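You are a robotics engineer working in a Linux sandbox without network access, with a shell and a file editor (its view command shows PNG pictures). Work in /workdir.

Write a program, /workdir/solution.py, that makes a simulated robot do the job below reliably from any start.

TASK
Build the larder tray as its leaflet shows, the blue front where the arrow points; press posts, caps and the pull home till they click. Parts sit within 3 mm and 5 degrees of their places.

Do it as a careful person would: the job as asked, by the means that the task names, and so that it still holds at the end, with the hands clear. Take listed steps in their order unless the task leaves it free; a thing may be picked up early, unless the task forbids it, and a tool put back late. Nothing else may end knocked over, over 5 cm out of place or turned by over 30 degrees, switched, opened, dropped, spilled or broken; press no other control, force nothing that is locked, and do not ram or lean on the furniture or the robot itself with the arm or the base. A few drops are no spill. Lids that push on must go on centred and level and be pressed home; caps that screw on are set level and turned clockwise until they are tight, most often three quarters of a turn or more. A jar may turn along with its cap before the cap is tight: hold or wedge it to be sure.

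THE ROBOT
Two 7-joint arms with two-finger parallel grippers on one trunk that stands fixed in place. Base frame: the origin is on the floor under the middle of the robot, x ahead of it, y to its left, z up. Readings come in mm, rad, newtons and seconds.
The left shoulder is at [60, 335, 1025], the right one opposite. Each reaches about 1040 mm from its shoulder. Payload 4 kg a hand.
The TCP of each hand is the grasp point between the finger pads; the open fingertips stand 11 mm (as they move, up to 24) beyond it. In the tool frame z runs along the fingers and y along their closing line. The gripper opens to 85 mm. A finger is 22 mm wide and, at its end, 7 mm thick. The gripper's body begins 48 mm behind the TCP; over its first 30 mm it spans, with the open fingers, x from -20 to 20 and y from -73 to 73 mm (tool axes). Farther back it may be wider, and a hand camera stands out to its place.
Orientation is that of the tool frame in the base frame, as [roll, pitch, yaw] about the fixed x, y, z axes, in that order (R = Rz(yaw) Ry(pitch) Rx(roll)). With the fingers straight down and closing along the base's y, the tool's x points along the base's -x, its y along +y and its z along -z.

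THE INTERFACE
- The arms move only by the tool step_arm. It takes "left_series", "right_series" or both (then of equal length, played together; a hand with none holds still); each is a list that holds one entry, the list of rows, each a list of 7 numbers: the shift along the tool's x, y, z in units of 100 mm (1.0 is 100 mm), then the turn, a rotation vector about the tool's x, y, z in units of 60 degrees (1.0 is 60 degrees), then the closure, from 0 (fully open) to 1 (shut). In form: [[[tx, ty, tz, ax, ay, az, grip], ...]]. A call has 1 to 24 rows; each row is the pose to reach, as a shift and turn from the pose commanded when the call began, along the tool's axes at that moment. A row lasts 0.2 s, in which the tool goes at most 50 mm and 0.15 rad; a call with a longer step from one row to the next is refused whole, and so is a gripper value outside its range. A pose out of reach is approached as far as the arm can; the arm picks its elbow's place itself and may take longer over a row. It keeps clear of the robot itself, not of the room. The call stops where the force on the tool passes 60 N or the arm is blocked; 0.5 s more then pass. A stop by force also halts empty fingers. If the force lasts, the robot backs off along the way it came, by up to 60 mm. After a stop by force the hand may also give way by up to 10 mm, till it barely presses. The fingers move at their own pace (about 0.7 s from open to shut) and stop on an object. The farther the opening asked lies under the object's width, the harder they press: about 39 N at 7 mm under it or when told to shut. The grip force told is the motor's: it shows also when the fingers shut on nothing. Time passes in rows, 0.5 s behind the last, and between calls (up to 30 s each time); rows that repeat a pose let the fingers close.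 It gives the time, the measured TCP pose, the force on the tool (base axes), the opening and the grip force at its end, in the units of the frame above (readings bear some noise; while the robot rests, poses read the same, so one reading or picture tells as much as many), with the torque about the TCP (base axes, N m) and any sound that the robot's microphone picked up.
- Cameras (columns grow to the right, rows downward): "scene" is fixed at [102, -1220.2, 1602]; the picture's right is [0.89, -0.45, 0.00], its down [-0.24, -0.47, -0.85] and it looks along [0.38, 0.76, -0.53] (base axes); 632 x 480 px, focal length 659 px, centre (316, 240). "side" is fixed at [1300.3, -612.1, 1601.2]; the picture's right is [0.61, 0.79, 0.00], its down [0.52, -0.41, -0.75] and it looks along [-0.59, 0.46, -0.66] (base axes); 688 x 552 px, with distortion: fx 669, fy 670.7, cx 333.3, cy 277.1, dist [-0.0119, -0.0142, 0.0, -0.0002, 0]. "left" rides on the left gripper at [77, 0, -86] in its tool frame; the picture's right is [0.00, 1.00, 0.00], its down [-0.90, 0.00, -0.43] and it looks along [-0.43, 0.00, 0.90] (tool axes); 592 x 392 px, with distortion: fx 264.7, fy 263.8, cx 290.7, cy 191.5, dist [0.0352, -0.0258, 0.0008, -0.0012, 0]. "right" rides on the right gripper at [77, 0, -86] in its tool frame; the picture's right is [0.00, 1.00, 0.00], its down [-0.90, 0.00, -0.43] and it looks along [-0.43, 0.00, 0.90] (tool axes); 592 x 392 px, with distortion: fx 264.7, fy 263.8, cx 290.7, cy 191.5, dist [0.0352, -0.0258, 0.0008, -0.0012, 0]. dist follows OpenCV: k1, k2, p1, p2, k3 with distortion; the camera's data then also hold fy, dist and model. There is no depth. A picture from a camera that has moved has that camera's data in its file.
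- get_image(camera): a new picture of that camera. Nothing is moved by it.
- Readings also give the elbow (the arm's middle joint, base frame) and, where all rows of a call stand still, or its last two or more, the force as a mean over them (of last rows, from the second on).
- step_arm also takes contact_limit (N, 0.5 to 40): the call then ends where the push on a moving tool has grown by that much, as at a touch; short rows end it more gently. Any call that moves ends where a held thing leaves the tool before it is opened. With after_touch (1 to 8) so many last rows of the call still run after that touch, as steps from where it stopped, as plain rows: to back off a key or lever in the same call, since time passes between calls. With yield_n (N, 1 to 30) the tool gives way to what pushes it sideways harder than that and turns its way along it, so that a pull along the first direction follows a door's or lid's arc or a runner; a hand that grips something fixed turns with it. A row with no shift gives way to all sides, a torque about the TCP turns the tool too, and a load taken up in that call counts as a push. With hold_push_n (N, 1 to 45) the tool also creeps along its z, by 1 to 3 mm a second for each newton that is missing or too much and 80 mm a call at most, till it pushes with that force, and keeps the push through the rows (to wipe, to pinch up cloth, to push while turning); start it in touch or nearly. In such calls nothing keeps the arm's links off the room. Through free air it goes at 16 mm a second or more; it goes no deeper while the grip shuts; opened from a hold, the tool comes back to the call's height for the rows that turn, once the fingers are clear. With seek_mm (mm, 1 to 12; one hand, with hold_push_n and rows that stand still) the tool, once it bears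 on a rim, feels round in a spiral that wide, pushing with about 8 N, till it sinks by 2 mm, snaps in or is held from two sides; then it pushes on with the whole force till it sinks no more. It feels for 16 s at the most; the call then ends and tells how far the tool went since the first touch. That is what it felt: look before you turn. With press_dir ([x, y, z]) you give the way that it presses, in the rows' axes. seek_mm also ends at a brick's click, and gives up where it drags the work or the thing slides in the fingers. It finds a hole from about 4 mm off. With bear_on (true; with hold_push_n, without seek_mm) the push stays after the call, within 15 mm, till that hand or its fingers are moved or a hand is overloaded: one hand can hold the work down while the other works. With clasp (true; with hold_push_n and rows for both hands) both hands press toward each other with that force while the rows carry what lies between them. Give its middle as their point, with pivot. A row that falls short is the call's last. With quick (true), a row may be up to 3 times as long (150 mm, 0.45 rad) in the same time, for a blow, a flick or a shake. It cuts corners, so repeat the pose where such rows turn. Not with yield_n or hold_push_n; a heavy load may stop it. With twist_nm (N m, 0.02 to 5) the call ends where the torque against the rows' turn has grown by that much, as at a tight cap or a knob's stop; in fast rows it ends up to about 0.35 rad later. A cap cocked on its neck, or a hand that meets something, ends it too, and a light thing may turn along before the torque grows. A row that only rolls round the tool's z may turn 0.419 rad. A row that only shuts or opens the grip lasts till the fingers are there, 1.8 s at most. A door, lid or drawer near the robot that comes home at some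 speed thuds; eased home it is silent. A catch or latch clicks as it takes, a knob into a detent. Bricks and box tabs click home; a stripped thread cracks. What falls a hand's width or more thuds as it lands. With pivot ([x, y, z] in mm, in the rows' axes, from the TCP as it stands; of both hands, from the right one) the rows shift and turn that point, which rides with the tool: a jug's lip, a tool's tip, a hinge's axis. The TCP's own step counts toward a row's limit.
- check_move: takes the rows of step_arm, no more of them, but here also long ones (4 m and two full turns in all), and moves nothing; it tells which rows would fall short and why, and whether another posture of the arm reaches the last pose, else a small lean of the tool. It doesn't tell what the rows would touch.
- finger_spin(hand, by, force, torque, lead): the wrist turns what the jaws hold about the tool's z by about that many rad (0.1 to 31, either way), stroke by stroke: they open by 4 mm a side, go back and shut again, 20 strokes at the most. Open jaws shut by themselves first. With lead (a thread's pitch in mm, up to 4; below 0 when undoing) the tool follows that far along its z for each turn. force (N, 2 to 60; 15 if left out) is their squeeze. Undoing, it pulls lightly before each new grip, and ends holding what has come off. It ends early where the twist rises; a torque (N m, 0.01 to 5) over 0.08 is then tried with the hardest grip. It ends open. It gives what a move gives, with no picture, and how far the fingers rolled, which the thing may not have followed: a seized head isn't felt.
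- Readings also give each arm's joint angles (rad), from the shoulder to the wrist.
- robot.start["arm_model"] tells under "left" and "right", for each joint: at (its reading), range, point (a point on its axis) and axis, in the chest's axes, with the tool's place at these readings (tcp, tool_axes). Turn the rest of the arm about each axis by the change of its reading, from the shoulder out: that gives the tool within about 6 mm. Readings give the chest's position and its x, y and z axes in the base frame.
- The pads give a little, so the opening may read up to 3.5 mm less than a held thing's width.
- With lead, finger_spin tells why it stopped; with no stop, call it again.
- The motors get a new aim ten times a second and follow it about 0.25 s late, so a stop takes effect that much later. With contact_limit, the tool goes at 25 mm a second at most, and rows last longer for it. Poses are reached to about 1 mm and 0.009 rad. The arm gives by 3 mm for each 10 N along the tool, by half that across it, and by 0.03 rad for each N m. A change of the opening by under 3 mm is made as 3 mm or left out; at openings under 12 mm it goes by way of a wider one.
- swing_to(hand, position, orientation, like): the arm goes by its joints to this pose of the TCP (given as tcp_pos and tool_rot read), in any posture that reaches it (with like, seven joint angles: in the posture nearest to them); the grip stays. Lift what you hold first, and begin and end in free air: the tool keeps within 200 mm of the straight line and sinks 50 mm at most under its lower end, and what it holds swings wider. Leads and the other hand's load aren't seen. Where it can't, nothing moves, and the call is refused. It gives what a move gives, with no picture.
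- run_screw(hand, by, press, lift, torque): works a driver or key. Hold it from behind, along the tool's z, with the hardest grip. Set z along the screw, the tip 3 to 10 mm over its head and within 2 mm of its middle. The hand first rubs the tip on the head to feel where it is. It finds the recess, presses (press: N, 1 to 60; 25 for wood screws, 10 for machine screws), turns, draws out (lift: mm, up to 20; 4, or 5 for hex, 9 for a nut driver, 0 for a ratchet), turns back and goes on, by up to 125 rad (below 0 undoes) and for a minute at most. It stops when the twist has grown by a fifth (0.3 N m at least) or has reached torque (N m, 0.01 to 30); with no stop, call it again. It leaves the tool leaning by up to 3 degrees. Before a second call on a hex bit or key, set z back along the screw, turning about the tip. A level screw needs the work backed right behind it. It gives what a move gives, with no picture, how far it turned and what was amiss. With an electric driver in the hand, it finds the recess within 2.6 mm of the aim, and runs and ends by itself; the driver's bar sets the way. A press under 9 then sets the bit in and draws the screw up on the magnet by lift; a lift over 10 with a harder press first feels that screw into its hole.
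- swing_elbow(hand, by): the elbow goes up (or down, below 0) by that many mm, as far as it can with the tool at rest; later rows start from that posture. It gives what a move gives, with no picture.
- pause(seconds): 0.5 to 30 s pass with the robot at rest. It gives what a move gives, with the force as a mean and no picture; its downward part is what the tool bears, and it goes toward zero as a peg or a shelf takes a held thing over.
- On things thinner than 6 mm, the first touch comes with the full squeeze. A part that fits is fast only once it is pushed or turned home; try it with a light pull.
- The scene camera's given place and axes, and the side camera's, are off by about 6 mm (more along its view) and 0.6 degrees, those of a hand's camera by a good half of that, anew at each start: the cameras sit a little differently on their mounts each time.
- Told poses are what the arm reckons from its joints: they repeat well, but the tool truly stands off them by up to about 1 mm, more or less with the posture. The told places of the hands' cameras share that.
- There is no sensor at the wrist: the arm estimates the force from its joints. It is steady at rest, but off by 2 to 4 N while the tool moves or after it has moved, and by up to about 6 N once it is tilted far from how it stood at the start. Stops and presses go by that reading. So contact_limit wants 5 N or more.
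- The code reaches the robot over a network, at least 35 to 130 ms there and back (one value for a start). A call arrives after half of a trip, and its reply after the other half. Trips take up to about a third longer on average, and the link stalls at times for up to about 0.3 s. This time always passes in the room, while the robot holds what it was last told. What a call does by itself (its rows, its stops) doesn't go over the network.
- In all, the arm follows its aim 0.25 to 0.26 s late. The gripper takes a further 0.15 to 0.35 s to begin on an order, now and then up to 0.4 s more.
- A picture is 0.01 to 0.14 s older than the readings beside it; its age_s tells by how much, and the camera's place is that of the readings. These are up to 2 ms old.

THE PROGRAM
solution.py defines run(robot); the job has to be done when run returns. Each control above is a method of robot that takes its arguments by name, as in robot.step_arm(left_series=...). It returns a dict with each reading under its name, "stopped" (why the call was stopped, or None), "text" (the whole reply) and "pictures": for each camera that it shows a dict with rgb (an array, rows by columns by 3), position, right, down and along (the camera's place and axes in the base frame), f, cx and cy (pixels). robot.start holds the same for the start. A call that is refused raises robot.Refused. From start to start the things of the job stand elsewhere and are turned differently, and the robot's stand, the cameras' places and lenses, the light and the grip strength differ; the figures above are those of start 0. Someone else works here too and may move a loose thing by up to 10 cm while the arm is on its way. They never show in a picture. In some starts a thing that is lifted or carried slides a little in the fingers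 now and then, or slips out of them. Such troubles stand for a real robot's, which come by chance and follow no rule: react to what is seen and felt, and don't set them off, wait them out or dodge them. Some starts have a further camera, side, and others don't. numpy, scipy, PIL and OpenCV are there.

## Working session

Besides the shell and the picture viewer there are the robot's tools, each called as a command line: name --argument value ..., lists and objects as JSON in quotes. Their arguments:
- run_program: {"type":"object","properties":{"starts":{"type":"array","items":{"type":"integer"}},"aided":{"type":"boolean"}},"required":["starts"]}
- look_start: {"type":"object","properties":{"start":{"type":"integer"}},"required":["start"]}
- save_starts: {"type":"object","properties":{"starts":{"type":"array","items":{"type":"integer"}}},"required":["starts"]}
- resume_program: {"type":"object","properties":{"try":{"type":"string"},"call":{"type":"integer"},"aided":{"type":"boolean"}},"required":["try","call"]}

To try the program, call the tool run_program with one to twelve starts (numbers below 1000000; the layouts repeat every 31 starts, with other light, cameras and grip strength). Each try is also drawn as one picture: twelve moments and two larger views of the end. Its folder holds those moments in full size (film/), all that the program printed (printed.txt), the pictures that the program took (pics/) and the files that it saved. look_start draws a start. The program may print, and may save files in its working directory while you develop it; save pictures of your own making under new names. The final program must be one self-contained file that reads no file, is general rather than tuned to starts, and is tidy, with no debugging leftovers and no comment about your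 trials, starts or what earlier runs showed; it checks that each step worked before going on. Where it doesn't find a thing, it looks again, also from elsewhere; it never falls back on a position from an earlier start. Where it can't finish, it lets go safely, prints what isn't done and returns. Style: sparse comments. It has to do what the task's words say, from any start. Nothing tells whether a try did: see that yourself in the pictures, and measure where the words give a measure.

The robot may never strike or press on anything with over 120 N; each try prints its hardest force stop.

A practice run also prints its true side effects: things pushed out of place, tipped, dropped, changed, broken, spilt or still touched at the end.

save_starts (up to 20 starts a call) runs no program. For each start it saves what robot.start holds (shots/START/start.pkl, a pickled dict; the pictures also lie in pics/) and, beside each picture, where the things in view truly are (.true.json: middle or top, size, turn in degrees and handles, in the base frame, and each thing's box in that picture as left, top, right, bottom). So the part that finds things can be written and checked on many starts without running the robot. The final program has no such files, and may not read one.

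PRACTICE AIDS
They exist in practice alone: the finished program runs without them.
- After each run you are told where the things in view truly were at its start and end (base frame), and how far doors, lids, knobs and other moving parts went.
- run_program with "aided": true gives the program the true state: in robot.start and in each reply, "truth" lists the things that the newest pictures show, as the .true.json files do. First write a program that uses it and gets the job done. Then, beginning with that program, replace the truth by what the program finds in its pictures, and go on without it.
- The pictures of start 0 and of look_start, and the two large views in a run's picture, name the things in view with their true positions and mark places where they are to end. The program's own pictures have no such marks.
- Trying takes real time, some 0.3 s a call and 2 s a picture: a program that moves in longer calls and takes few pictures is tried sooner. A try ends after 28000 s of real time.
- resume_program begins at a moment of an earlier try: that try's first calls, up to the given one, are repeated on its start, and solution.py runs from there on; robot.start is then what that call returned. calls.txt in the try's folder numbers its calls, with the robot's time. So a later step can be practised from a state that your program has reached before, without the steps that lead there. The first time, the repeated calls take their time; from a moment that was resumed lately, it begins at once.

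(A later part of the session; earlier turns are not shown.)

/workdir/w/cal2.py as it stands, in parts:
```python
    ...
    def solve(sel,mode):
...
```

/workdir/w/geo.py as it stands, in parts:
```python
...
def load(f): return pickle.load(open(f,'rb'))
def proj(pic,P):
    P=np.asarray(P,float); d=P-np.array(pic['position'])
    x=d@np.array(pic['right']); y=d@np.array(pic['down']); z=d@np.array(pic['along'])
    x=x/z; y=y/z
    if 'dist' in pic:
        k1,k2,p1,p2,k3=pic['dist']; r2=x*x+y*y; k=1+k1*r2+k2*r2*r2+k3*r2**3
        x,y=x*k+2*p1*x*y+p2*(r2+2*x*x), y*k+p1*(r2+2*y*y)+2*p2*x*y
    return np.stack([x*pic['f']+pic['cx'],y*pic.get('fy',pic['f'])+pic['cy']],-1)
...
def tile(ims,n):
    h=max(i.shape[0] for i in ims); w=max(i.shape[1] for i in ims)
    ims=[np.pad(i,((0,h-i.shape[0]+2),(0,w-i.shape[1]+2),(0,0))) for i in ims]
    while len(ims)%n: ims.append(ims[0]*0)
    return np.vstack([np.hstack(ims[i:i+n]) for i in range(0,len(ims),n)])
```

```bash
mkdir -p /workdir/w/src && cd /workdir/w/src && cat > a_geo.py <<'E'
"""Builds the larder tray with two arms, guided by the hand cameras.

Lengths are mm, poses are 4x4 matrices. The kit's frame lies in the middle of the base plate's top,
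with y along the arrow. A box is the affine image of the cube [-1, 1]^3.
"""
import itertools
import math
from dataclasses import dataclass

import cv2
import numpy as np
from scipy.optimize import least_squares
from scipy.spatial.transform import Rotation

inv, norm = np.linalg.inv, np.linalg.norm
DEG = math.pi / 180
X, Y, Z = 0, 1, 2
SIGNS = (1, -1)
CUBE = np.array(list(itertools.product(SIGNS, repeat=3)), float)


class Setback(Exception):
    """A step did not go as planned."""


# ---------------------------------------------------------------- geometry

def at(x=0.0, y=0.0, z=0.0):
    pose = np.eye(4)
    pose[:3, 3] = x, y, z
    return pose


def turn(axis, degrees):
    pose, i, j = np.eye(4), (axis + 1) % 3, (axis + 2) % 3
    pose[i, i] = pose[j, j] = math.cos(degrees * DEG)
    pose[j, i] = math.sin(degrees * DEG)
    pose[i, j] = -pose[j, i]
    return pose


def rigid(twist):
    twist = np.array(twist, float)
    pose = np.tile(np.eye(4), twist.shape[:-1] + (1, 1))
    pose[..., :3, :3] = Rotation.from_rotvec(twist[..., 3:]).as_matrix()
    pose[..., :3, 3] = twist[..., :3]
    return pose


def between(a, b):
    """Shift and rotation vector from pose a to pose b, in a's axes."""
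    step = inv(a) @ b
    return np.r_[step[:3, 3], Rotation.from_matrix(step[:3, :3]).as_rotvec()]


def apart(a, b):
    step = between(a, b)
    return norm(step[:3]), norm(step[3:]) / DEG


def steps(a, b, mm, degrees):
    distance, angle = apart(a, b)
    count = max(1, math.ceil(distance / mm), math.ceil(angle / degrees))
    return list(a @ rigid(np.outer(np.arange(1, count + 1) / count, between(a, b))))


def about(frame, motion):
    return frame @ motion @ inv(frame)


def apply(pose, points):
    return np.asarray(points, float) @ pose[:3, :3].T + pose[:3, 3]


def heading(pose):
    return math.atan2(pose[1, 0], pose[0, 0]) / DEG


def level(pose):
    return at(*pose[:3, 3]) @ turn(Z, heading(pose))


def lean(pitch, yaw=0.0):
    """Tool pointing down and, by pitch, towards the bearing yaw, with its camera on top."""
    return turn(Z, yaw) @ turn(Y, -pitch) @ turn(X, 180)


def spread(*values):
    """Three distances and three angles in degrees, as the spread of a twist."""
    return np.array(values, float) * [1, 1, 1, DEG, DEG, DEG]


def boxes(*limits):
    """Boxes from (x0, x1, y0, y1, z0, z1)."""
    spans = np.array(limits, float).reshape(-1, 3, 2)
    return np.array([at(*s.mean(1)) @ np.diag([*abs(s[:, 1] - s[:, 0]) / 2, 1]) for s in spans])


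def beam(a, b, half_width, half_depth):
    """Box from a to b; its width lies as nearly along x as it can."""
    a, b = np.array(a, float), np.array(b, float)
    depth = np.cross(b - a, [1, 0, 1e-6])
    width = np.cross(depth, b - a)
    box = at(*(a + b) / 2)
    box[:3, :3] = np.c_[width / norm(width) * half_width, depth / norm(depth) * half_depth, (b - a) / 2]
    return box[None]


def gap(these, those, far=40.0):
    """Least clearance between two sets of boxes, by separating axes; negative where they overlap."""
    offset = those[None, :, :3, 3] - these[:, None, :3, 3]
    extent = abs(these[:, None, :3, :3]).sum(3) + abs(those[None, :, :3, :3]).sum(3)
    i, j = np.nonzero((abs(offset) - extent).max(2) < far)
    if not len(i):
        return far
    a, b = these[i, :3, :3].transpose(0, 2, 1), those[j, :3, :3].transpose(0, 2, 1)
    axes = np.concatenate([a, b, np.cross(a[:, :, None], b[:, None]).reshape(-1, 9, 3)], 1)
    axes /= np.maximum(norm(axes, axis=2, keepdims=True), 1e-9)
    widths = abs(axes @ np.concatenate([a, b], 1).transpose(0, 2, 1)).sum(2)
    gaps = np.where(widths > 1e-3, abs(axes @ offset[i, j, :, None])[..., 0] - widths, -np.inf)
    return min(far, gaps.max(1).min())


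def hidden(eye, points, solids, margin):
    """Which points lie behind or inside the boxes, each grown by the margin."""
    result = np.zeros(len(points), bool)
    for box, back in zip(solids, inv(solids)):
        size = 1 + margin / norm(box[:3, :3], axis=0)
        start = apply(back, eye)
        ray = apply(back, points) - start
        ray[abs(ray) < 1e-9] = 1e-9
        t0, t1 = (-size - start) / ray, (size - start) / ray
        enter, leave = np.minimum(t0, t1).max(1), np.maximum(t0, t1).min(1)
        result |= (enter < leave) & (leave > 0) & (enter < 1)
    return result


def along(segments, spacing):
    """Points on line segments, and their directions."""
    points, directions = [], []
    for a, b in np.array(segments, float):
        length = norm(b - a)
        count = int(max(0, length - 3) / min(spacing, max(2, length / 12))) + 1
        share = 0.5 + (np.arange(count) - (count - 1) / 2) * max(0, length - 3) / max(1, count - 1) / length
        points += list(a + np.outer(share, b - a))
        directions += [(b - a) / length] * count
    return np.array(points), np.array(directions)


def outer_edges(solids, spacing):
    """Points on the convex edges of a union of boxes, and their directions."""
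    pairs = [(a, b) for a, b in itertools.combinations(CUBE, 2) if abs(a - b).sum() == 2]
    points, directions = along([apply(box, pair) for box in solids for pair in pairs], spacing)
    probes = points[:, None] + 0.05 * CUBE
    inside = np.any([abs(apply(back, probes)).max(2) < 1 for back in inv(solids)], 0)
    convex = inside.sum(1) == 2
    return points[convex], directions[convex]


# ---------------------------------------------------------------- the kit

BOARD_TOP, TABLE_TOP = -16, -28


@dataclass(eq=False)
class Kind:
    solids: np.ndarray
    edges: tuple = None
    top: float = 0        # height of the edge or face that is gripped
    thick: float = 6      # between the jaws
    middle: float = 0     # of that thickness
    depths: tuple = ()    # how far the fingers may reach below the top
    offsets: tuple = (0,)
    turns: tuple = (0, 180)
    gates: tuple = ()     # heights over its seat at which it enters something
    button: float = None  # height at which it is pressed home
    bright: bool = False  # its edges run with the brighter side on their right

    def __post_init__(self):
        self.edges = self.edges or outer_edges(self.solids, 5)
        corners = np.concatenate([apply(box, CUBE) for box in self.solids])
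        self.low, self.high = corners.min(0), corners.max(0)
        self.corners = np.where(CUBE > 0, self.high, self.low)


def base_outline():
    def square(x, y, half):
        return [(x - half, y - half), (x - half, y + half), (x + half, y + half), (x + half, y - half)]
    g, arm, end = 3.45, 86.5, 146.5
    grooves = [(-g, -end), (-g, -50 - g), (-arm, -50 - g), (-arm, -50 + g), (-g, -50 + g),
               (-g, 50 - g), (-arm, 50 - g), (-arm, 50 + g), (-g, 50 + g), (-g, end)]
    loops = [[(105, -165), (105, 165), (-105, 165), (-105, -165)],
             grooves + [(-x, -y) for x, y in grooves],
             [(-50.3, 81), (-50.3, 107.8), (-59.1, 107.8), (-45, 128.8), (-30.9, 107.8), (-39.7, 107.8), (-39.7, 81)]]
    loops += [square(90 * i, 150 * j, 7.15) for i in SIGNS for j in SIGNS]
    return along([[(*loop[k - 1], 0), (*loop[k], 0)] for loop in loops for k in range(len(loop))], 4)


def plate(length, height, slots=(), solid=(0, 0), **more):
    """A 6 mm plate; at its slots only the heights within solid remain."""
    cuts = [-length / 2] + [x + side for x in slots for side in (-3.7, 3.7)] + [length / 2]
    pieces = [(a, b, -3, 3, *(solid if k % 2 else (0, height))) for k, (a, b) in enumerate(zip(cuts, cuts[1:]))]
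    return Kind(boxes(*pieces), top=height, depths=(26, 20, 15), offsets=(0, -12, 12, -22, 22, -30, 30), **more)


BASE = Kind(boxes((-105, 105, -165, 165, BOARD_TOP, 0)), base_outline(), bright=True)
POST = Kind(boxes((-6.7, 6.7, -6.7, 6.7, -10, 0), (-7, 7, -7, 7, 0, 96), (-4, 4, -4, 4, 96, 103),
                  *[(inner * i, 13 * i, inner * j, 13 * j, *heights) for i in SIGNS for j in SIGNS
                    for inner, heights in ((3.9, (0, 80)), (7, (80, 96)))]),
            top=96, thick=26, depths=(37,), turns=(0, 90, 180, 270), gates=(10,), button=103)
LONG = plate(292, 50, (-50, 50), (0, 25), gates=(4,))
CROSS = plate(172, 50, (0,), (25, 50), gates=(50, 25, 4))
PANE = plate(284, 58, gates=(96, 80))
PANEL = plate(164, 94, gates=(96, 80))
RAIL = Kind(boxes((-142, 142, -6, 6, 0, 12)), top=12, thick=12, depths=(19, 16), offsets=(0, -12, 12, -22, 22),
            gates=(16,))
CAP = Kind(boxes((-13.5, 13.5, -13.5, 13.5, 0, 12)), top=12, thick=27, depths=(10,), turns=(0, 90, 180, 270),
           gates=(7,), button=12)
PULL = Kind(boxes((-28, 28, -5.8, 23.8, 0, 2.5), (-28, 28, -5.8, -3.4, -10, 0), (-28, 28, 3.4, 5.8, -10, 0),
                  (-28, 28, 21.4, 23.8, -7, 0)),
            top=2.5, thick=29.6, middle=9, depths=(14, 11), turns=(0,), gates=(10,), button=2.5)

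# name, kind, place in its holder, place in the tray; in the leaflet's order
LEAFLET = [
    *[(f'post {k + 1}', POST, at(-90, -241 - 56 * k, -3), at(x, y))
      for k, (x, y) in enumerate([(90, 150), (90, -150), (-90, 150), (-90, -150)])],
    ('long divider', LONG, at(-20, 318, -12), at(0, 0, -4) @ turn(Z, 90)),
    ('cross divider 1', CROSS, at(48, -262, -12), at(0, -50, -4)),
    ('cross divider 2', CROSS, at(48, -314, -12), at(0, 50, -4)),
    ('side pane 1', PANE, at(-20, 370, -12), at(90) @ turn(Z, 90)),
    ('side pane 2', PANE, at(-20, 420, -12), at(-90) @ turn(Z, 90)),
    ('back panel', PANEL, at(48, -366, -12), at(0, -150)),
    ('front panel', PANEL, at(48, -418, -12), at(0, 150)),
    ('rail 1', RAIL, at(-20, 217, -4), at(90, 0, 80) @ turn(Z, 90)),
    ('rail 2', RAIL, at(-20, 265, -4), at(-90, 0, 80) @ turn(Z, 90)),
    *[(f'cap {k + 1}', CAP, None, at(x, y, 96))
      for k, (x, y) in enumerate([(90, 150), (90, -150), (-90, 150), (-90, -150)])],
    ('pull', PULL, at(44, -215, 8), at(0, 150, 94)),
]

BOARD = (-183, 143, -447, 447, TABLE_TOP, BOARD_TOP)
FIXTURES = Kind(boxes(
    (-260, 500, -900, 900, -70, TABLE_TOP), BOARD,
    (215, 480, -330, 330, TABLE_TOP, 250),    # the leaflet on its stand
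    (-108, -72, -431, -219, BOARD_TOP, -3), (9, 79, -218, -212, BOARD_TOP, 8),
    *[(x - 6, x + 6, 201, 282, BOARD_TOP, -4) for x in (-105, 65)],
    *[(home[0, 3] + 0.6 * i * kind.high[X] - 9, home[0, 3] + 0.6 * i * kind.high[X] + 9,
       home[1, 3] + 3.5 * j, home[1, 3] + 13.5 * j, BOARD_TOP, 2)
      for _, kind, home, _ in LEAFLET if kind.thick == 6 for i in SIGNS for j in SIGNS],
    *[(x * i, 117 * i, y * j, 178 * j, BOARD_TOP, -5) for i in SIGNS for j in SIGNS for x, y in ((74, 168), (107, 138))],
), edges=((), ()))


@dataclass(eq=False)
class Thing:
    name: str
    kind: Kind
    pose: np.ndarray = None
    seat: np.ndarray = None
    done: bool = False

    @property
    def solids(self):
        return self.pose @ self.kind.solids

    @property
    def centre(self):
        return apply(self.pose, (self.kind.low + self.kind.high) / 2)


E
cat > b_vis.py <<'E'
# ---------------------------------------------------------------- vision

VIEW_SPREAD = spread(0.4, 0.4, 0.4, 0.06, 0.06, 0.06)
EYE_SPREAD = np.r_[spread(4, 4, 4, 0.6, 0.6, 0.6), 0.006, 0.7, 0.7]
EDGE_NOISE = 0.7


class View:
    """A hand camera's picture. The arm's eye corrects its mount and lens, error this one pose."""

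    def __init__(self, arm, picture, hands):
        self.arm, self.lens, self.hands = arm, picture, hands
        self.image = np.asarray(picture['rgb'], np.float32)
        self.told = at(*picture['position'])
        axes = np.array([picture['right'], picture['down'], picture['along']], float).T
        self.told[:3, :3] = Rotation.from_matrix(axes).as_matrix()
        self.error = np.zeros(6)

    @property
    def pose(self):
        return self.told @ rigid(self.error) @ rigid(self.arm.eye[:6])

    def project(self, points):
        local = apply(inv(self.pose), points)
        depth = np.maximum(local[..., 2], 0.6 * np.hypot(local[..., 0], local[..., 1]) + 1e-3)
        x, y = local[..., 0] / depth, local[..., 1] / depth
        k1, k2, p1, p2, k3 = self.lens.get('dist', np.zeros(5))
        r2 = x * x + y * y
        radial = 1 + r2 * (k1 + r2 * (k2 + r2 * k3))
        u = (x * radial + 2 * p1 * x * y + p2 * (r2 + 2 * x * x)) * self.lens['f']
        v = (y * radial + 2 * p2 * x * y + p1 * (r2 + 2 * y * y)) * self.lens.get('fy', self.lens['f'])
        return np.stack([u, v], -1) * (1 + self.arm.eye[6]) + self.arm.eye[7:] + [self.lens['cx'], self.lens['cy']]

    def inside(self, points):
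        pixels = self.project(points)
        return ((pixels > 4) & (pixels < np.array(self.image.shape[1::-1]) - 5)).all(-1)

    def sees(self, points, solids):
        eye = self.pose[:3, 3]
        return self.inside(points) & ~hidden(eye, points, self.hands, 2) & ~hidden(eye, points, solids, 0.7)

    def sample(self, pixels, image=None, smooth=cv2.INTER_LINEAR):
        grid = pixels.reshape(len(pixels), -1, 2).astype(np.float32)
        values = cv2.remap(self.image if image is None else image, grid, None, smooth)
        return values.reshape(pixels.shape[:-1] + (-1,))

    def colour(self, points):
        return self.sample(self.project(points))

    def normals(self, points, directions):
        tangent = self.project(points + 0.1 * directions) - self.project(points)
        return np.stack([tangent[..., 1], -tangent[..., 0]], -1) / (norm(tangent, axis=-1, keepdims=True) + 1e-9)

    def visible(self, thing, solids):
        """The thing's edge points that this picture shows, and their directions, in its own frame."""
        points, directions = thing.kind.edges
        world = apply(thing.pose, points)
        shown = self.sees(world, solids) & ~hidden(self.pose[:3, 3], world, thing.solids, -0.02)
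        rays = apply(inv(thing.pose), self.pose[:3, 3]) - points
        shown &= abs((rays * directions).sum(1)) < 0.985 * norm(rays, axis=1)
        return points[shown], directions[shown]

    def find_edges(self, points, normals, radius, signed):
        """Distance along each normal to the likeliest edge, in pixels, and that edge's contrast."""
        span = np.arange(-radius - 1, radius + 1.01, 0.25)
        tangents = normals[:, ::-1] * [-1, 1]
        grid = (self.project(points)[:, None, None] + span[:, None, None] * normals[:, None, None]
                + np.array([-1, 0, 1])[:, None] * tangents[:, None, None])
        profile = self.sample(grid, smooth=cv2.INTER_CUBIC).mean(2)
        change = profile[:, 4:] - profile[:, :-4]
        slope = np.maximum(change.mean(2), 0) if signed else norm(change, axis=2) / math.sqrt(3)
        before, here, after, span = slope[:, :-2], slope[:, 1:-1], slope[:, 2:], span[3:-3]
        score = np.where((here >= before) & (here > after), np.sqrt(here) * np.exp(-(span / radius) ** 2), 0)
        best = np.arange(len(points)), score.argmax(1)
        bend = np.minimum(before[best] - 2 * here[best] + after[best], -1e-6)
        found = score[best] > 0
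        return (span[best[1]] + 0.125 * (before[best] - after[best]) / bend) * found, here[best] * found


def wrench(points, pulls, frame):
    local = pulls @ frame[:3, :3]
    return np.c_[local, np.cross(apply(inv(frame), points), local)]


def adjust(views, things, solids, loose, radii, calibrate=False):
    """Fits the edges of things in the views and returns the share of each thing's edges that match.

    solids(thing) gives what may hide a thing; loose maps a thing to a frame and its spread there.
    """
    arms = list(dict.fromkeys(view.arm for view in views)) if calibrate else []
    blocks = ([(view, view.error, VIEW_SPREAD) for view in views] + [(arm, arm.eye, EYE_SPREAD) for arm in arms]
              + [(thing, np.zeros(6), np.maximum(sigma, 1e-6)) for thing, (_, sigma) in loose.items()])
    ends = np.cumsum([len(value) for _, value, _ in blocks])
    slot = {owner: slice(end - len(value), end) for (owner, value, _), end in zip(blocks, ends)}
    state, sigma = (np.concatenate([block[k] for block in blocks]) for k in (1, 2))
    first = {thing: thing.pose for thing in loose}
    matches = {}
    for k, radius in enumerate(np.repeat(radii, 2)):
        if k % 6 == 0:
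            shown = {(view, thing): view.visible(thing, solids(thing)) for view in views for thing in things}
        normal, right = np.diag(sigma ** -2), -state / sigma ** 2
        matches = {thing: [] for thing in things}
        for (view, thing), (points, directions) in shown.items():
            if not len(points):
                continue
            points = apply(thing.pose, points)
            normals = view.normals(points, directions @ thing.pose[:3, :3].T)
            offsets, contrast = view.find_edges(points, normals, radius, thing.kind.bright)
            pixels = view.project(points)
            pulls = np.stack([((view.project(points + 0.01 * e) - pixels) * normals).sum(1) for e in np.eye(3)], 1) * 100
            rows = np.zeros((len(points), len(state)))
            rows[:, slot[view]] = -wrench(points, pulls, view.pose)
            if calibrate:
                zoom = ((pixels - [view.lens['cx'], view.lens['cy']]) * normals).sum(1)
                rows[:, slot[view.arm]] = np.c_[rows[:, slot[view]], zoom, normals]
            if thing in loose:
                rows[:, slot[thing]] = wrench(points, pulls, loose[thing][0])
            weight = contrast ** 2 / (contrast ** 2 + 36) / (1 + (offsets / (radius / 4)) ** 2) / EDGE_NOISE ** 2
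            normal += rows.T @ (rows * weight[:, None])
            right += rows.T @ (offsets * weight)
            matches[thing] += list((abs(offsets) < 0.7) & (contrast > 3))
        state = state + np.linalg.solve(normal, right)
        for view in views:
            view.error = state[slot[view]]
        for arm in arms:
            arm.eye = state[slot[arm]]
        for thing, (frame, _) in loose.items():
            thing.pose = about(frame, rigid(state[slot[thing]])) @ first[thing]
    return {thing: sum(hits) / (len(hits) + 5) for thing, hits in matches.items()}


def search(views, thing, solids, frame, sigma, rounds=6):
    """Moves the thing, within its spread, to where its edges lie best on those of the pictures."""
    rng = np.random.default_rng(0)
    evidence = []
    for view in views:
        points, directions = view.visible(thing, solids)
        if len(points):
            keep = rng.permutation(len(points))[:220]
            points = apply(thing.pose, points[keep])
            normals = view.normals(points, directions[keep] @ thing.pose[:3, :3].T)
            soft = cv2.GaussianBlur(view.image, None, 0.6)
            slopes = [cv2.Sobel(soft, cv2.CV_32F, dx, 1 - dx, scale=0.125) for dx in (1, 0)]
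            evidence.append((view, points, normals.astype(np.float32), slopes))
    best = np.zeros(6)
    for k in range(rounds):
        tries = best + rng.normal(size=(600, 6)) * (rng.random((600, 6)) < (0.8, 0.4)[k % 2]) * (1.2, 0.8, 0.3)[k % 3]
        tries[0] = best
        motions = about(frame, rigid(tries * sigma))
        score = -0.4 * (tries ** 2).sum(1)
        for view, points, normals, slopes in evidence:
            pixels = view.project(points @ motions[:, :3, :3].transpose(0, 2, 1) + motions[:, None, :3, 3])
            slope = sum(view.sample(pixels, slopes[c]) * normals[:, c, None] for c in (0, 1))
            slope = np.maximum(slope.mean(2), 0) if thing.kind.bright else norm(slope, axis=2) / math.sqrt(3)
            score += (slope / (slope + 8)).sum(1)
        best = tries[score.argmax()]
    thing.pose = about(frame, rigid(best * sigma)) @ thing.pose


def plan_view(view, frame, xs, ys):
    """The picture as seen from straight above the frame's xy plane (rows along x), and its points."""
    points = apply(frame, np.stack([*np.meshgrid(xs, ys, indexing='ij'), np.zeros((len(xs), len(ys)))], -1))
    return view.colour(points), points


def blueness(rgb):
    return (rgb[..., 2] - rgb[..., 0]) / (rgb[..., 2] + rgb[..., 0] + 10)


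def guess_base(view):
    """Rough pose of the white plate, from its outline and its arrow."""
    best, span = (-1, None), np.arange(-220, 221, 4.0)
    x, y = np.meshgrid(span, span, indexing='ij')
    for height in (738, 768, 798):
        image, points = plan_view(view, at(z=height), np.arange(280, 1150, 4.0), np.arange(-800, 800, 4.0))
        white = image.min(2)
        for yaw in range(-90, 90, 5):
            c, s = math.cos(yaw * DEG), math.sin(yaw * DEG)
            outside = np.maximum(abs(c * x + s * y) - 105, abs(c * y - s * x) - 165)
            inner, rim = (outside < 0) & (outside > -40), (outside > 0) & (outside < 25)
            score = cv2.filter2D(white, -1, (inner / inner.sum() - rim / rim.sum()).astype(np.float32))
            peak = np.unravel_index(score.argmax(), score.shape)
            if score[peak] > best[0]:
                best = score[peak], at(*points[peak]) @ turn(Z, yaw)
    arrow = [(x, y, 0) for x in range(-65, -24, 4) for y in range(75, 136, 4)]
    return max((best[1], best[1] @ turn(Z, 180)), key=lambda pose: blueness(view.colour(apply(pose, arrow))).std())


E
cat > ../t3.py <<'E'
import sys,time,pickle
exec(open('src/a_geo.py').read()+open('src/b_vis.py').read()+open('src/c_arm.py').read())
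from geo import save,tile,load
np.set_printoptions(precision=2,suppress=True,linewidth=200)
class A:
    def __init__(s): s.eye=np.zeros(9)
def mk(arm,run,tag):
    d=load(f'../runs/{run}/{tag}.pkl'); T=at(*d['p']); T[:3,:3]=d['R']
    return View(arm,d['pic'],T@hand_solids(d['w'])[:-2])
for names in ('c0 s0 s1 s2 s3 s4 c1 c2 c3 c4 c5','c0 s1 s3 c1 c2 c4','c0 s2 s4 c1 c4','c0 s1 s3 c1','c0 c1 c2 c4','c0 s1 s3 c1 c2'):
    arms={h:A() for h in 'lr'}
    V=[mk(arms[h],'006_start0',h+t) for h in 'lr' for t in names.split()]
    t=time.time(); base=Thing('base',BASE,guess_base(V[0])); 
    none=boxes((0,1,0,1,0,1))
    search(V[:1],base,none,base.pose,spread(5,5,12,0,0,2))
    q=adjust(V[:1],[base],lambda t:none,{base:(base.pose,spread(9,9,20,0,0,3))},(5,3,2))
    q=adjust(V,[base],lambda t:none,{base:(base.pose,spread(9,9,9,0,0,1))},(12,9,7,5,3,2,1.5),True)
    print(names,list(q.values()),base.pose[:3,3],round(heading(base.pose),2),round(time.time()-t,1))
    for h in 'lr': e=arms[h].eye; print('   ',h,e[:3],e[3:6]/DEG,e[6]*100,e[7:])
    print('   ',np.std([v.error for v in V],0)/spread(1,1,1,1,1,1))
E
cat > c_arm.py <<'E'
# ---------------------------------------------------------------- the arms

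UPPER_ARM, FOREARM, HAND, REACH = 420.8, 314.4, 309.5, 728
CAMERA = at(77, 0, -85) @ turn(Y, -25.5) @ turn(Z, 90)
PARK_JOINTS = [0, 0.12, 0, 1.92, 0, 0.66, 0]


def tip(opening):
    """How far the fingertips stand beyond the TCP."""
    return math.sqrt(57.5 ** 2 - (opening / 2 - 5.7) ** 2) - 33


def hand_solids(opening):
    """The hand's boxes in the tool frame; the last two hold the camera."""
    h, t = opening / 2, tip(opening)
    swing = math.acos((h - 5.7) / 57.5) - 56.8 * DEG
    solids = []
    for s in SIGNS:
        knuckle, joint = (0, s * (30.6 + 31.7 * math.cos(swing)), 31.7 * math.sin(swing) - 83.5), (0, s * (h + 25.5), t - 49)
        solids += [boxes((-11, 11, s * h, s * (h + 8), t - 38, t)),
                   beam((0, s * (h + 7), t - 4), joint, 9, 6), beam(joint, knuckle, 14, 7),
                   beam((0, s * (h + 7.5), t - 38), (0, s * 13, -78), 20, 7), beam(knuckle, (0, s * 30, -84), 8, 9)]
    return np.concatenate(solids + [boxes(
        (-20, 20, -43, 43, -100, -48), (-39, 39, -27, 27, -200, -85), (-27, 27, -39, 39, -200, -85),
        (-46, 46, -46, 46, -350, -200), (30, 76, -47, 47, -168, -138), (35, 103, -14, 14, -118, -79))])
E
cd ..; python3 t3.py
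```

```text
c0 s0 s1 s2 s3 s4 c1 c2 c3 c4 c5 [np.float64(0.9965357967667436)] [714.9  -30.19 767.93] -0.03 3.2
    l [-1.35  1.85  3.61] [-0.05 -0.    0.09] 0.20214726382495307 [-0.48 -0.48]
    r [-0.72 -0.23 -3.32] [-0.05 -0.04  0.36] 0.13634525192353825 [-0.16 -0.26]
    [0.2  0.24 0.14 0.03 0.02 0.02]
c0 s1 s3 c1 c2 c4 [np.float64(0.994894801980198)] [715.08 -30.15 767.81] 0.01 2.0
    l [-1.26  1.84  3.7 ] [-0.05  0.    0.06] 0.19021750755433325 [-0.41 -0.42]
    r [-0.63 -0.68 -3.05] [-0.04 -0.05  0.32] 0.09228143028630366 [-0.09 -0.49]
    [0.18 0.19 0.14 0.02 0.03 0.01]
c0 s2 s4 c1 c4 [np.float64(0.9969842114599965)] [714.86 -30.21 767.74] -0.02 1.7
    l [-1.36  1.93  3.74] [-0.03 -0.01  0.08] 0.1916847865755272 [-0.44 -0.55]
    r [-0.75 -0.32 -3.05] [-0.02 -0.04  0.36] 0.11046313654908003 [-0.29 -0.44]
    [0.19 0.2  0.19 0.03 0.02 0.01]
c0 s1 s3 c1 [np.float64(0.9930008748906387)] [714.95 -30.3  767.82] -0.02 1.5
    l [-1.18  1.93  3.67] [-0.04  0.01  0.09] 0.18203517791755705 [-0.38 -0.47]
    r [-0.56 -0.83 -3.19] [-0.03 -0.05  0.36] 0.12759567065214578 [-0.21 -0.57]
    [0.15 0.1  0.18 0.02 0.03 0.01]
c0 c1 c2 c4 [np.float64(0.9974376892615886)] [715.34 -29.96 767.75] 0.07 1.4
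    l [-1.32  1.64  3.87] [-0.05 -0.02  0.  ] 0.14253085164447607 [-0.3  -0.46]
    r [-0.67 -0.77 -2.83] [-0.05 -0.07  0.26] 0.05159445030380538 [ 0.   -0.37]
    [0.12 0.17 0.12 0.03 0.02 0.01]
c0 s1 s3 c1 c2 [np.float64(0.9943957968476357)] [715.04 -30.15 767.83] -0.01 1.8
    l [-1.3   1.86  3.61] [-0.05  0.01  0.09] 0.1999822281590062 [-0.42 -0.42]
    r [-0.68 -0.79 -3.15] [-0.03 -0.05  0.34] 0.11622937846784795 [-0.12 -0.57]
    [0.2  0.14 0.15 0.02 0.03 0.01]
```

```bash
cd /workdir/w/src && python3 - <<'E'
s=open('b_vis.py').read()
a=s.index('def adjust('); b=s.index('def search(')
s=s[:a]+'''def adjust(views, groups, solids, radii, calibrate=False):
    """Fits the edges of things in the views and returns the share of each thing's edges that match.

    A group is (things that move as one, a frame, their spread in it); solids(thing) may hide a thing.
    """
    arms = list(dict.fromkeys(view.arm for view in views)) if calibrate else []
    blocks = ([([view], view.error, VIEW_SPREAD) for view in views] + [([arm], arm.eye, EYE_SPREAD) for arm in arms]
              + [(things, np.zeros(6), np.maximum(sigma, 1e-6)) for things, _, sigma in groups])
    ends = np.cumsum([len(value) for _, value, _ in blocks])
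    slot = {owner: slice(end - len(value), end) for (owners, value, _), end in zip(blocks, ends) for owner in owners}
    state, sigma = (np.concatenate([block[k] for block in blocks]) for k in (1, 2))
    frames = {thing: frame for things, frame, _ in groups for thing in things}
    first = {thing: thing.pose for thing in frames}
    for k, radius in enumerate(np.repeat(radii, 2)):
        if k % 6 == 0:
            shown = {(view, thing): view.visible(thing, solids(thing)) for view in views for thing in frames}
        normal, right = np.diag(sigma ** -2), -state / sigma ** 2
        matches = {thing: [] for thing in frames}
        for (view, thing), (points, directions) in shown.items():
            if not len(points):
                continue
            points = apply(thing.pose, points)
            normals = view.normals(points, directions @ thing.pose[:3, :3].T)
            offsets, contrast = view.find_edges(points, normals, radius, thing.kind.bright)
            pulls = view.pulls(points, normals)
            rows = np.zeros((len(points), len(state)))
            rows[:, slot[view]] = -wrench(points, pulls, view.pose)
            rows[:, slot[thing]] = wrench(points, pulls, frames[thing])
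            if calibrate:
                zoom = ((view.project(points) - [view.lens['cx'], view.lens['cy']]) * normals).sum(1)
                rows[:, slot[view.arm]] = np.c_[rows[:, slot[view]], zoom, normals]
            weight = contrast ** 2 / (contrast ** 2 + 36) / (1 + (offsets / (radius / 4)) ** 2) / EDGE_NOISE ** 2
            normal += rows.T @ (rows * weight[:, None])
            right += rows.T @ (offsets * weight)
            matches[thing] += list((abs(offsets) < 0.7) & (contrast > 3))
        state = state + np.linalg.solve(normal, right)
        for view in views:
            view.error = state[slot[view]]
        for arm in arms:
            arm.eye = state[slot[arm]]
        for thing, frame in frames.items():
            thing.pose = about(frame, rigid(state[slot[thing]])) @ first[thing]
    return {thing: sum(hits) / (len(hits) + 5) for thing, hits in matches.items()}


def doubt(views, thing, solids):
    """How far off the thing's corners may be after a fit in these views."""
    normal = np.diag(spread(5, 5, 5, 5, 5, 5) ** -2)
    for view in views:
        points, directions = view.visible(thing, solids)
        points = apply(thing.pose, points)
        rows = wrench(points, view.pulls(points, view.normals(points, directions @ thing.pose[:3, :3].T)), thing.pose)
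        normal += rows.T @ rows / EDGE_NOISE ** 2
    rows = wrench(np.repeat(thing.kind.corners, 3, 0), np.tile(np.eye(3), (8, 1)), np.eye(4))
    return math.sqrt(np.trace(rows @ inv(normal) @ rows.T) / 8)


'''+s[b:]
s=s.replace('''    def visible(self, thing''','''    def pulls(self, points, normals):
        """Pixels that each edge moves along its normal for a millimetre along x, y and z."""
        pixels = self.project(points)
        return np.stack([((self.project(points + 0.01 * e) - pixels) * normals).sum(1) * 100 for e in np.eye(3)], 1)

    def visible(self, thing''')
s=s.replace('''    @property
    def pose(self):
        return self.told''','''    def imagined(self, tool, hands):
        other = copy.copy(self)
        other.told, other.hands = tool @ CAMERA, hands
        return other

    @property
    def pose(self):
        return self.told''')
s=s.replace("VIEW_SPREAD = ","CAMERA = at(77, 0, -85) @ turn(Y, -25.5) @ turn(Z, 90)\nVIEW_SPREAD = ",1)
open('b_vis.py','w').write(s)
s=open('a_geo.py').read().replace("import itertools","import copy\nimport itertools"); open('a_geo.py','w').write(s)
s=open('c_arm.py').read().replace("CAMERA = at(77, 0, -85) @ turn(Y, -25.5) @ turn(Z, 90)\n","")
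s=s.replace("def hand_solids","@functools.lru_cache(None)\ndef hand_solids").replace('''    """The hand's boxes in the tool frame; the last two hold the camera."""''','''    """The hand's boxes in the tool frame; the last one holds the camera."""''')
s+='''

def aimed(target, distance, orientation):
    """Tool pose that shows the target a little above the picture's middle, clear of the fingers."""
    return at(*(target - apply(orientation @ CAMERA, [0, -0.1 * distance, distance]))) @ orientation


class Arm:
    def __init__(self, robot, name):
        self.robot, self.name = robot, name
        self.side = 1 if name == 'left' else -1
        joints = robot.start['arm_model'][name]['point']
        self.shoulder = np.add(robot.start['chest position'], [joints[0][0], joints[0][1], joints[1][2]])
        self.park = at(self.shoulder[0] + 440, self.shoulder[1] + 90 * self.side, self.shoulder[2] + 20) @ lean(25)
        self.eye = np.zeros(9)
        self.closure = 0.0
        self.load = self.hold = None
        self.snapped = False
        self.read(robot.start)
        self.aim = self.pose

    def read(self, reply):
        self.pose = at(*reply[f'{self.name}_tcp_pos'])
        self.pose[:3, :3] = Rotation.from_euler('xyz', reply[f'{self.name}_tool_rot']).as_matrix()
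        self.force = np.array(reply[f'{self.name}_ft_force'])
        self.opening = float(np.clip(reply[f'{self.name}_opening'], 0, 85))
        self.joints = np.array(reply[f'{self.name}_joint angles'])
        self.elbow = np.array(reply[f'{self.name}_elbow'])
        if self.load:
            self.load.pose = self.pose @ self.hold

    def hand(self, tool=None, opening=None):
        return (self.pose if tool is None else tool) @ hand_solids(round(self.opening if opening is None else opening))

    def links(self, tool=None):
        """Boxes of the upper arm and forearm, as they stand or as they would for a tool pose."""
        elbow = self.elbow if tool is None else self.elbow_for(tool)
        wrist = apply(self.pose if tool is None else tool, [0, 0, -HAND])
        return np.concatenate([beam(self.shoulder, elbow, 55, 55), beam(elbow, wrist, 50, 50)])

    def stretch(self, tool):
        return tool[:3, 3] - HAND * tool[:3, 2] - self.shoulder

    def elbow_for(self, tool):
        line = self.stretch(tool)
        length = min(norm(line), REACH)
        line /= norm(line)
        up = np.array([0, 0, 1]) - line[Z] * line
        out = (UPPER_ARM ** 2 - FOREARM ** 2 + length ** 2) / (2 * length)
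        return self.shoulder + out * line + math.sqrt(max(0, UPPER_ARM ** 2 - out ** 2)) * up / norm(up)

    def reaches(self, tool):
        return 290 < norm(self.stretch(tool)) <= REACH

    def strain(self, tool):
        """How far the wrist must bend upward, bend in all, and twist, in degrees."""
        line = self.stretch(tool)
        fore = (self.shoulder + line - self.elbow_for(tool)) / FOREARM
        hinge = np.array([-line[Y], line[X], 0]) / math.hypot(line[X], line[Y])
        local = np.array([np.cross(fore, hinge), -hinge, fore]) @ tool[:3, :3]
        return (math.asin(np.clip(local[0, 2], -1, 1)) / DEG, math.acos(np.clip(local[2, 2], -1, 1)) / DEG,
                abs(math.atan2(local[1, 0] - local[0, 1], local[0, 0] + local[1, 1])) / DEG)

    def easy(self, tool):
        if not self.reaches(tool):
            return False
        upward, bend, twist = self.strain(tool)
        return upward < 25 and bend < 108 and twist < 125

    def drawn_in(self, tool):
        """The pose, shifted level towards the shoulder as far as needed to be in reach."""
        line = self.stretch(tool)
        excess = max(0, 1 - math.sqrt(max(0, REACH ** 2 - line[Z] ** 2)) / math.hypot(line[X], line[Y]))
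        return at(*-excess * line[:2]) @ tool

    def move(self, *poses, speed=40, rest=1, touching=False, **options):
        """Goes through the poses in straight lines. Returns True if a contact limit ended the move."""
        rows = [row for a, b in zip((self.aim, *poses), poses) for row in steps(a, b, speed, 8.2)]
        rows += rows[-1:] * rest
        for first in range(0, len(rows), 24):
            chunk = rows[first:first + 24]
            series = [[*map(float, between(self.aim, row) / spread(100, 100, 100, 60, 60, 60)), self.closure] for row in chunk]
            reply = self.robot.step_arm(**{f'{self.name}_series': [series]}, **options)
            self.read(reply)
            self.snapped |= any(word in reply['text'].partition('heard:')[2] for word in ('snap', 'click'))
            short = 'out of reach' in reply['text'] and apart(self.pose, chunk[-1])[0] > 1.5
            self.aim = self.pose if reply['stopped'] or short else chunk[-1]
            if self.load and self.opening < self.load.kind.thick - 4.5:
                name, self.load = self.load.name, None
                raise Setback(f'{name} slipped out of the fingers')
            if reply['stopped'] and 'contact_limit' in options:
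                return True
            if reply['stopped'] or short:
                raise Setback(f'the {self.name} arm was stopped ({reply["stopped"] or "out of reach"})')
        if rest and not touching:
            # The robot's own aim is not told: follow it through the readings, averaging out joint friction.
            distance, angle = apart(self.aim, self.pose)
            self.aim = self.aim @ rigid(between(self.aim, self.pose) * (1 if distance > 1.5 or angle > 0.5 else 0.4))
        return False

    def jaws(self, opening):
        self.closure = float(np.clip(1 - opening / 85, 0, 1))
        self.move(self.aim, rest=0)
        if abs(self.opening - opening) > 3:
            self.move(self.aim, rest=2, touching=True)

    def swing_home(self):
        orientation = Rotation.from_matrix(self.park[:3, :3]).as_euler('xyz')
        self.read(self.robot.swing_to(hand=self.name, position=self.park[:3, 3].tolist(),
                                      orientation=orientation.tolist(), like=PARK_JOINTS))
        self.aim = self.pose


'''
open('c_arm.py','w').write(s)
s=open('a_geo.py').read().replace("import itertools","import functools\nimport itertools"); open('a_geo.py','w').write(s)
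E
cat > d_job.py <<'E'
# ---------------------------------------------------------------- grips

HOVER = 14    # over the first gate, where a held part is measured
MATCH = 0.35  # share of matching edges from which a fit is believed


@functools.lru_cache(None)
def grip_pose(kind, pitch, depth):
    """Tool pose in the part's frame with the pads centred on it, and the middle of their contact."""
    length = tip(kind.thick)
    tool = at(0, kind.middle, kind.top - depth + 11 * math.sin(pitch * DEG)) @ lean(pitch) @ at(z=-length)
    pad = apply(tool, [(x, 0, length - z) for x in np.linspace(-11, 11, 12) for z in np.linspace(0, 37, 25)])
    patch = pad[(pad[:, Z] < kind.top) & (pad[:, Z] > kind.low[Z])].mean(0)
    return at(-patch[X]) @ tool, at(0, kind.middle, patch[Z])


def grips(kind):
    """Yields (cost, tool pose in the part's frame, middle of the contact)."""
    sides = (0, 180) if len(kind.turns) < 4 else kind.turns
    for pitch, depth, offset, side in itertools.product(range(10, 60, 5), kind.depths, kind.offsets, sides):
        tool, patch = grip_pose(kind, pitch, depth)
        move = about(patch, turn(Z, side) @ at(offset))
        yield 0.3 * abs(pitch - 20) + 0.3 * abs(offset) + kind.depths[0] - depth, move @ tool, move @ patch


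def over_seat(arm, kind, seat, hold, height):
    """Tool pose that holds the part at a height over its seat, and the roll that this needs.

    At the arm's full stretch a long part is rolled a little about the line on which it enters.
    """
    mouth = np.clip(kind.gates[-1] - height, 0, kind.top - 6)
    for roll in np.arange(0, 10.1 if kind in (PANE, RAIL) else 0.1, 0.25):
        for sign in SIGNS:
            tool = seat @ at(z=height) @ about(at(z=mouth), turn(X, sign * roll)) @ inv(hold)
            if arm.reaches(tool):
                return tool, roll
    return None, None


# ---------------------------------------------------------------- the job

class Job:
    def __init__(self, robot):
        self.robot = robot
        self.arms = [Arm(robot, 'left'), Arm(robot, 'right')]
        self.base = Thing('base', BASE)
        self.fixtures = Thing('fixtures', FIXTURES)
        self.parts = [Thing(name, kind, seat=seat) for name, kind, _, seat in LEAFLET]
        self.last_view = {}

    def other(self, arm):
        return self.arms[arm is self.arms[0]]

    def solids(self, *without):
        things = [self.base, self.fixtures, *self.parts]
        return np.concatenate([boxes((0, 1, 0, 1, 0, 1))] + [t.solids for t in things if t.pose is not None and t not in without])

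    # -------- moving

    def route(self, arm, goal):
        """Poses that lead to the goal clear of everything: straight, or up, across and down."""
        other = self.other(arm)
        world, rival = self.solids(arm.load), np.concatenate([other.hand(), other.links()])

        def room(tool):
            body = arm.hand(tool)
            if arm.load:
                body = np.concatenate([body, tool @ arm.hold @ arm.load.kind.solids])
            return min(gap(body, world), gap(np.concatenate([body, arm.links(tool)]), rival) - 8)

        def leg(a, b, needed):
            poses = [arm.drawn_in(pose) for pose in steps(a, b, 13, 2.7)]
            return poses[2::3] + poses[-1:] if all(room(pose) > needed for pose in poses[::-1]) else None

        start = arm.aim
        tight = [min(12, room(pose) - 1) for pose in (start, goal)]
        low = min(start[2, 3], goal[2, 3])
        for height in low + np.arange(0, 360, 20):
            a, b = (at(z=max(0, height - pose[2, 3])) @ pose for pose in (start, goal))
            across = room(arm.drawn_in(a)) > 12 and leg(a, b, 12)
            legs = across and [leg(start, a, tight[0]), across, leg(b, goal, tight[1])]
            if legs and all(legs):
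                return legs[0][:len(legs[0]) * (height > start[2, 3])] + across + legs[2][:len(legs[2]) * (height > goal[2, 3])]
        return None

    def travel(self, arm, goal):
        if max(apart(arm.aim, goal)) < 1:
            return
        poses = self.route(arm, goal)
        if not poses and not self.other(arm).load and apart(self.other(arm).aim, self.other(arm).park)[0] > 20:
            self.park(self.other(arm))
            poses = self.route(arm, goal)
        if not poses:
            raise Setback(f'no free way for the {arm.name} arm')
        arm.move(*poses, speed=48)

    def park(self, arm):
        self.travel(arm, arm.park)
        if abs(arm.joints - PARK_JOINTS)[[2, 4, 6]].max() > 0.9:
            arm.swing_home()

    # -------- looking

    def hands(self, arm):
        return np.concatenate([arm.hand()[:-1], self.other(arm).hand(), self.other(arm).links()])

    def look(self, arm):
        picture = self.robot.get_image(camera=arm.name)['pictures'][arm.name]
        self.last_view[arm] = View(arm, picture, self.hands(arm))
        return self.last_view[arm]

    def find_base(self):
        for arm in self.arms:
            arm.jaws(85)
            arm.swing_home()
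        for arm, x, inward in [(arm, x, inward) for x, inward in ((90, 300), (20, 100)) for arm in self.arms]:
            self.travel(arm, at(x, -arm.side * inward, 30) @ arm.park)
            views = [self.look(arm)]
            self.base.pose = guess_base(views[0])
            search(views, self.base, self.solids(self.base), self.base.pose, spread(5, 5, 12, 0, 0, 2))
            group = [self.base], self.base.pose, spread(9, 9, 20, 0, 0, 3)
            if adjust(views, [group], self.solids, (5, 3, 2))[self.base] > 0.6:
                return views
            self.base.pose = None
            self.park(arm)
        raise Setback('the base plate was not found')

    def calibrate(self):
        """Finds the base plate and, from several views of it, how each camera sits on its hand."""
        views = self.find_base()
        self.lay_out()
        middle = self.base.pose[:3, 3]
        for arm in self.arms:
            spun = [at(*middle + [-75, 40 * arm.side, 165]) @ lean(8) @ turn(Z, spin) for spin in (-60, 60)]
            for tool in [aimed(middle, 280, lean(25)), *spun, aimed(middle, 270, lean(55))]:
                self.travel(arm, tool)
                views.append(self.look(arm))
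            self.park(arm)
        group = [self.base], self.base.pose, spread(9, 9, 9, 0, 0, 1)
        if adjust(views, [group], self.solids, (12, 9, 7, 5, 3, 2, 1.5), calibrate=True)[self.base] < 0.7:
            raise Setback('the cameras could not be calibrated')
        self.lay_out()

    def lay_out(self):
        self.fixtures.pose = self.base.pose
        for part, (_, _, home, _) in zip(self.parts, LEAFLET):
            part.pose = None if home is None else self.base.pose @ home

    def tray(self):
        """The base and the posts that are fast in it, as a group to fit."""
        posts = [part for part in self.parts if part.done and part.kind is POST]
        return [self.base, *posts], self.base.pose, spread(0.8, 0.8, 0, 0, 0, 0.2)

    def fit(self, views, part, frame, sigma, more=()):
        """Fits a part near its expected pose, together with the tray; tells whether it was there."""
        adjust(views, [self.tray()], self.solids, (4, 2))
        expected = part.pose
        for widen in (1, 3):
            part.pose = expected
            search(views, part, self.solids(part), frame, sigma * widen, 6 * widen)
            shares = adjust(views, [self.tray(), ([part], frame, sigma * widen), *more], self.solids, (2.5, 2, 1.5))
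            if shares[part] > MATCH:
                return True
        part.pose = expected
        return False

    def measure(self, arm):
        """Finds how the held part sits in the fingers."""
        part = arm.load
        views = [self.look(each) for each in self.arms]
        if not self.fit(views, part, arm.pose @ at(z=12), spread(2.5, 0.6, 2.5, 0.5, 2, 0.4)):
            raise Setback(f'{part.name} was not seen in the fingers')
        arm.hold = inv(arm.pose) @ part.pose

    def watch(self, arm, part, tools):
        """Sends the other hand to where its camera best shows the part that arm holds at these poses."""
        helper, world = self.other(arm), self.solids(part)
        ghosts = [Thing(part.name, part.kind, tool @ arm.hold) for tool in tools]
        busy = [np.concatenate([arm.hand(tool), arm.links(tool)]) for tool in tools]
        own = [self.last_view[arm].imagined(tool, arm.hand(tool)[:-1]) for tool in tools]
        taken = np.concatenate([*busy, *(ghost.solids for ghost in ghosts), arm.hand(at(z=60) @ tools[0]), arm.links()])
        target, options = np.mean([ghost.centre for ghost in ghosts], 0), []
        for bearing, pitch, distance in itertools.product(range(-30, 106, 15), (48, 60, 72), (210, 260, 330)):
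            tool = aimed(target, distance, lean(pitch, -helper.side * bearing))
            hand = helper.hand(tool, 85)
            if helper.easy(tool) and gap(hand, world) > 15 and gap(np.concatenate([hand, helper.links(tool)]), taken) > 30:
                views = [self.last_view[helper].imagined(tool, np.concatenate([hand[:-1], b])) for b in busy]
                options.append((sum(doubt(pair, ghost, world) for *pair, ghost in zip(own, views, ghosts)), tool))
        if helper.opening < 80:
            helper.jaws(85)
        for _, tool in sorted(options, key=lambda option: option[0])[:6]:
            if self.route(helper, tool):
                return self.travel(helper, tool)

    # -------- handling

    def seats(self, part):
        return [self.base.pose @ part.seat @ turn(Z, angle) for angle in part.kind.turns]

    def plan(self, part):
        """Chooses the arm, its grip, the opening and the part's turn in its seat."""
        kind, world, options = part.kind, self.solids(part), []
        for (cost, grip, patch), arm in itertools.product(grips(kind), self.arms):
            for roll in (0, 8, -8, 14, -14) if kind is not POST else (0,):
                tool = part.pose @ about(patch, turn(X, roll)) @ grip
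                if not (arm.reaches(tool) and arm.reaches(at(z=60) @ tool)):
                    continue
                for turned, seat in enumerate(self.seats(part)):
                    swing = abs(heading(inv(part.pose) @ seat))
                    if swing < 140 and norm(arm.stretch(seat @ grip)) < REACH + 30:
                        options.append((cost + 1.5 * abs(roll) + 0.05 * swing, arm, grip, tool, roll, turned))
        best = None
        for cost, arm, grip, tool, roll, turned in sorted(options, key=lambda option: option[0]):
            if best and cost >= best[0]:
                break
            ends = [over_seat(arm, kind, self.seats(part)[turned], inv(grip), h) for h in (0, kind.gates[0] + HOVER + 10)]
            if any(pose is None or not arm.easy(pose) for pose, _ in ends) or not arm.easy(tool):
                continue
            opening = kind.thick + 11 + 0.3 * abs(roll)
            room = min(gap(arm.hand(tool, opening), world), gap(arm.hand(tool, kind.thick), world),
                       gap(arm.hand(ends[0][0], kind.thick + 10), world))
            cost += 2 * sum(tilt for _, tilt in ends) + 2 * max(0, 6 - room) + 0.3 * max(0, 10 + arm.strain(tool)[0])
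            if room > 1.5 and (not best or cost < best[0]):
                best = cost, arm, grip, tool, opening, turned
        if not best:
            raise Setback(f'{part.name} cannot be gripped')
        return best[1:]

    def pick(self, part):
        """Looks at the part from just above, grips it and lifts it. Returns the arm and the turn of its seat."""
        for _ in range(3):
            arm, grip, tool, opening, turned = self.plan(part)
            self.travel(arm, at(z=60) @ tool)
            arm.jaws(opening)
            relative, before = inv(part.pose) @ tool, part.pose
            if not self.fit([self.look(arm)], part, part.pose, spread(2.5, 1.5, 0.5, 1.5, 0.4, 0.7)):
                raise Setback(f'{part.name} was not found')
            if max(apart(before, part.pose)) < 5:
                break
        tool = part.pose @ relative
        arm.move(at(z=35) @ tool, tool, speed=20)
        arm.jaws(0)
        if abs(arm.opening + 0.5 - part.kind.thick) > 3.5:
            raise Setback(f'{part.name} was missed')
        arm.load, arm.hold = part, inv(grip)
        arm.move(at(z=28) @ arm.aim, speed=10)
        return arm, turned

    def height(self, part, turned):
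        """How far the higher end of the part stands over its seat."""
        ends = [(x, 0, 0) for x in (part.kind.low[X], part.kind.high[X])]
        return apply(inv(self.seats(part)[turned]) @ part.pose, ends)[:, Z].max()

    def insert(self, arm, part, turned):
        kind = part.kind

        def tool(height, x=0.0, y=0.0, skew=0.0):
            seat = self.seats(part)[turned] @ at(x, y) @ turn(Z, skew / max(kind.high[X], 40) / DEG)
            pose, _ = over_seat(arm, kind, seat, arm.hold, height)
            return arm.drawn_in(seat @ at(z=height) @ inv(arm.hold)) if pose is None else pose

        hover = kind.gates[0] + HOVER
        self.travel(arm, tool(hover))
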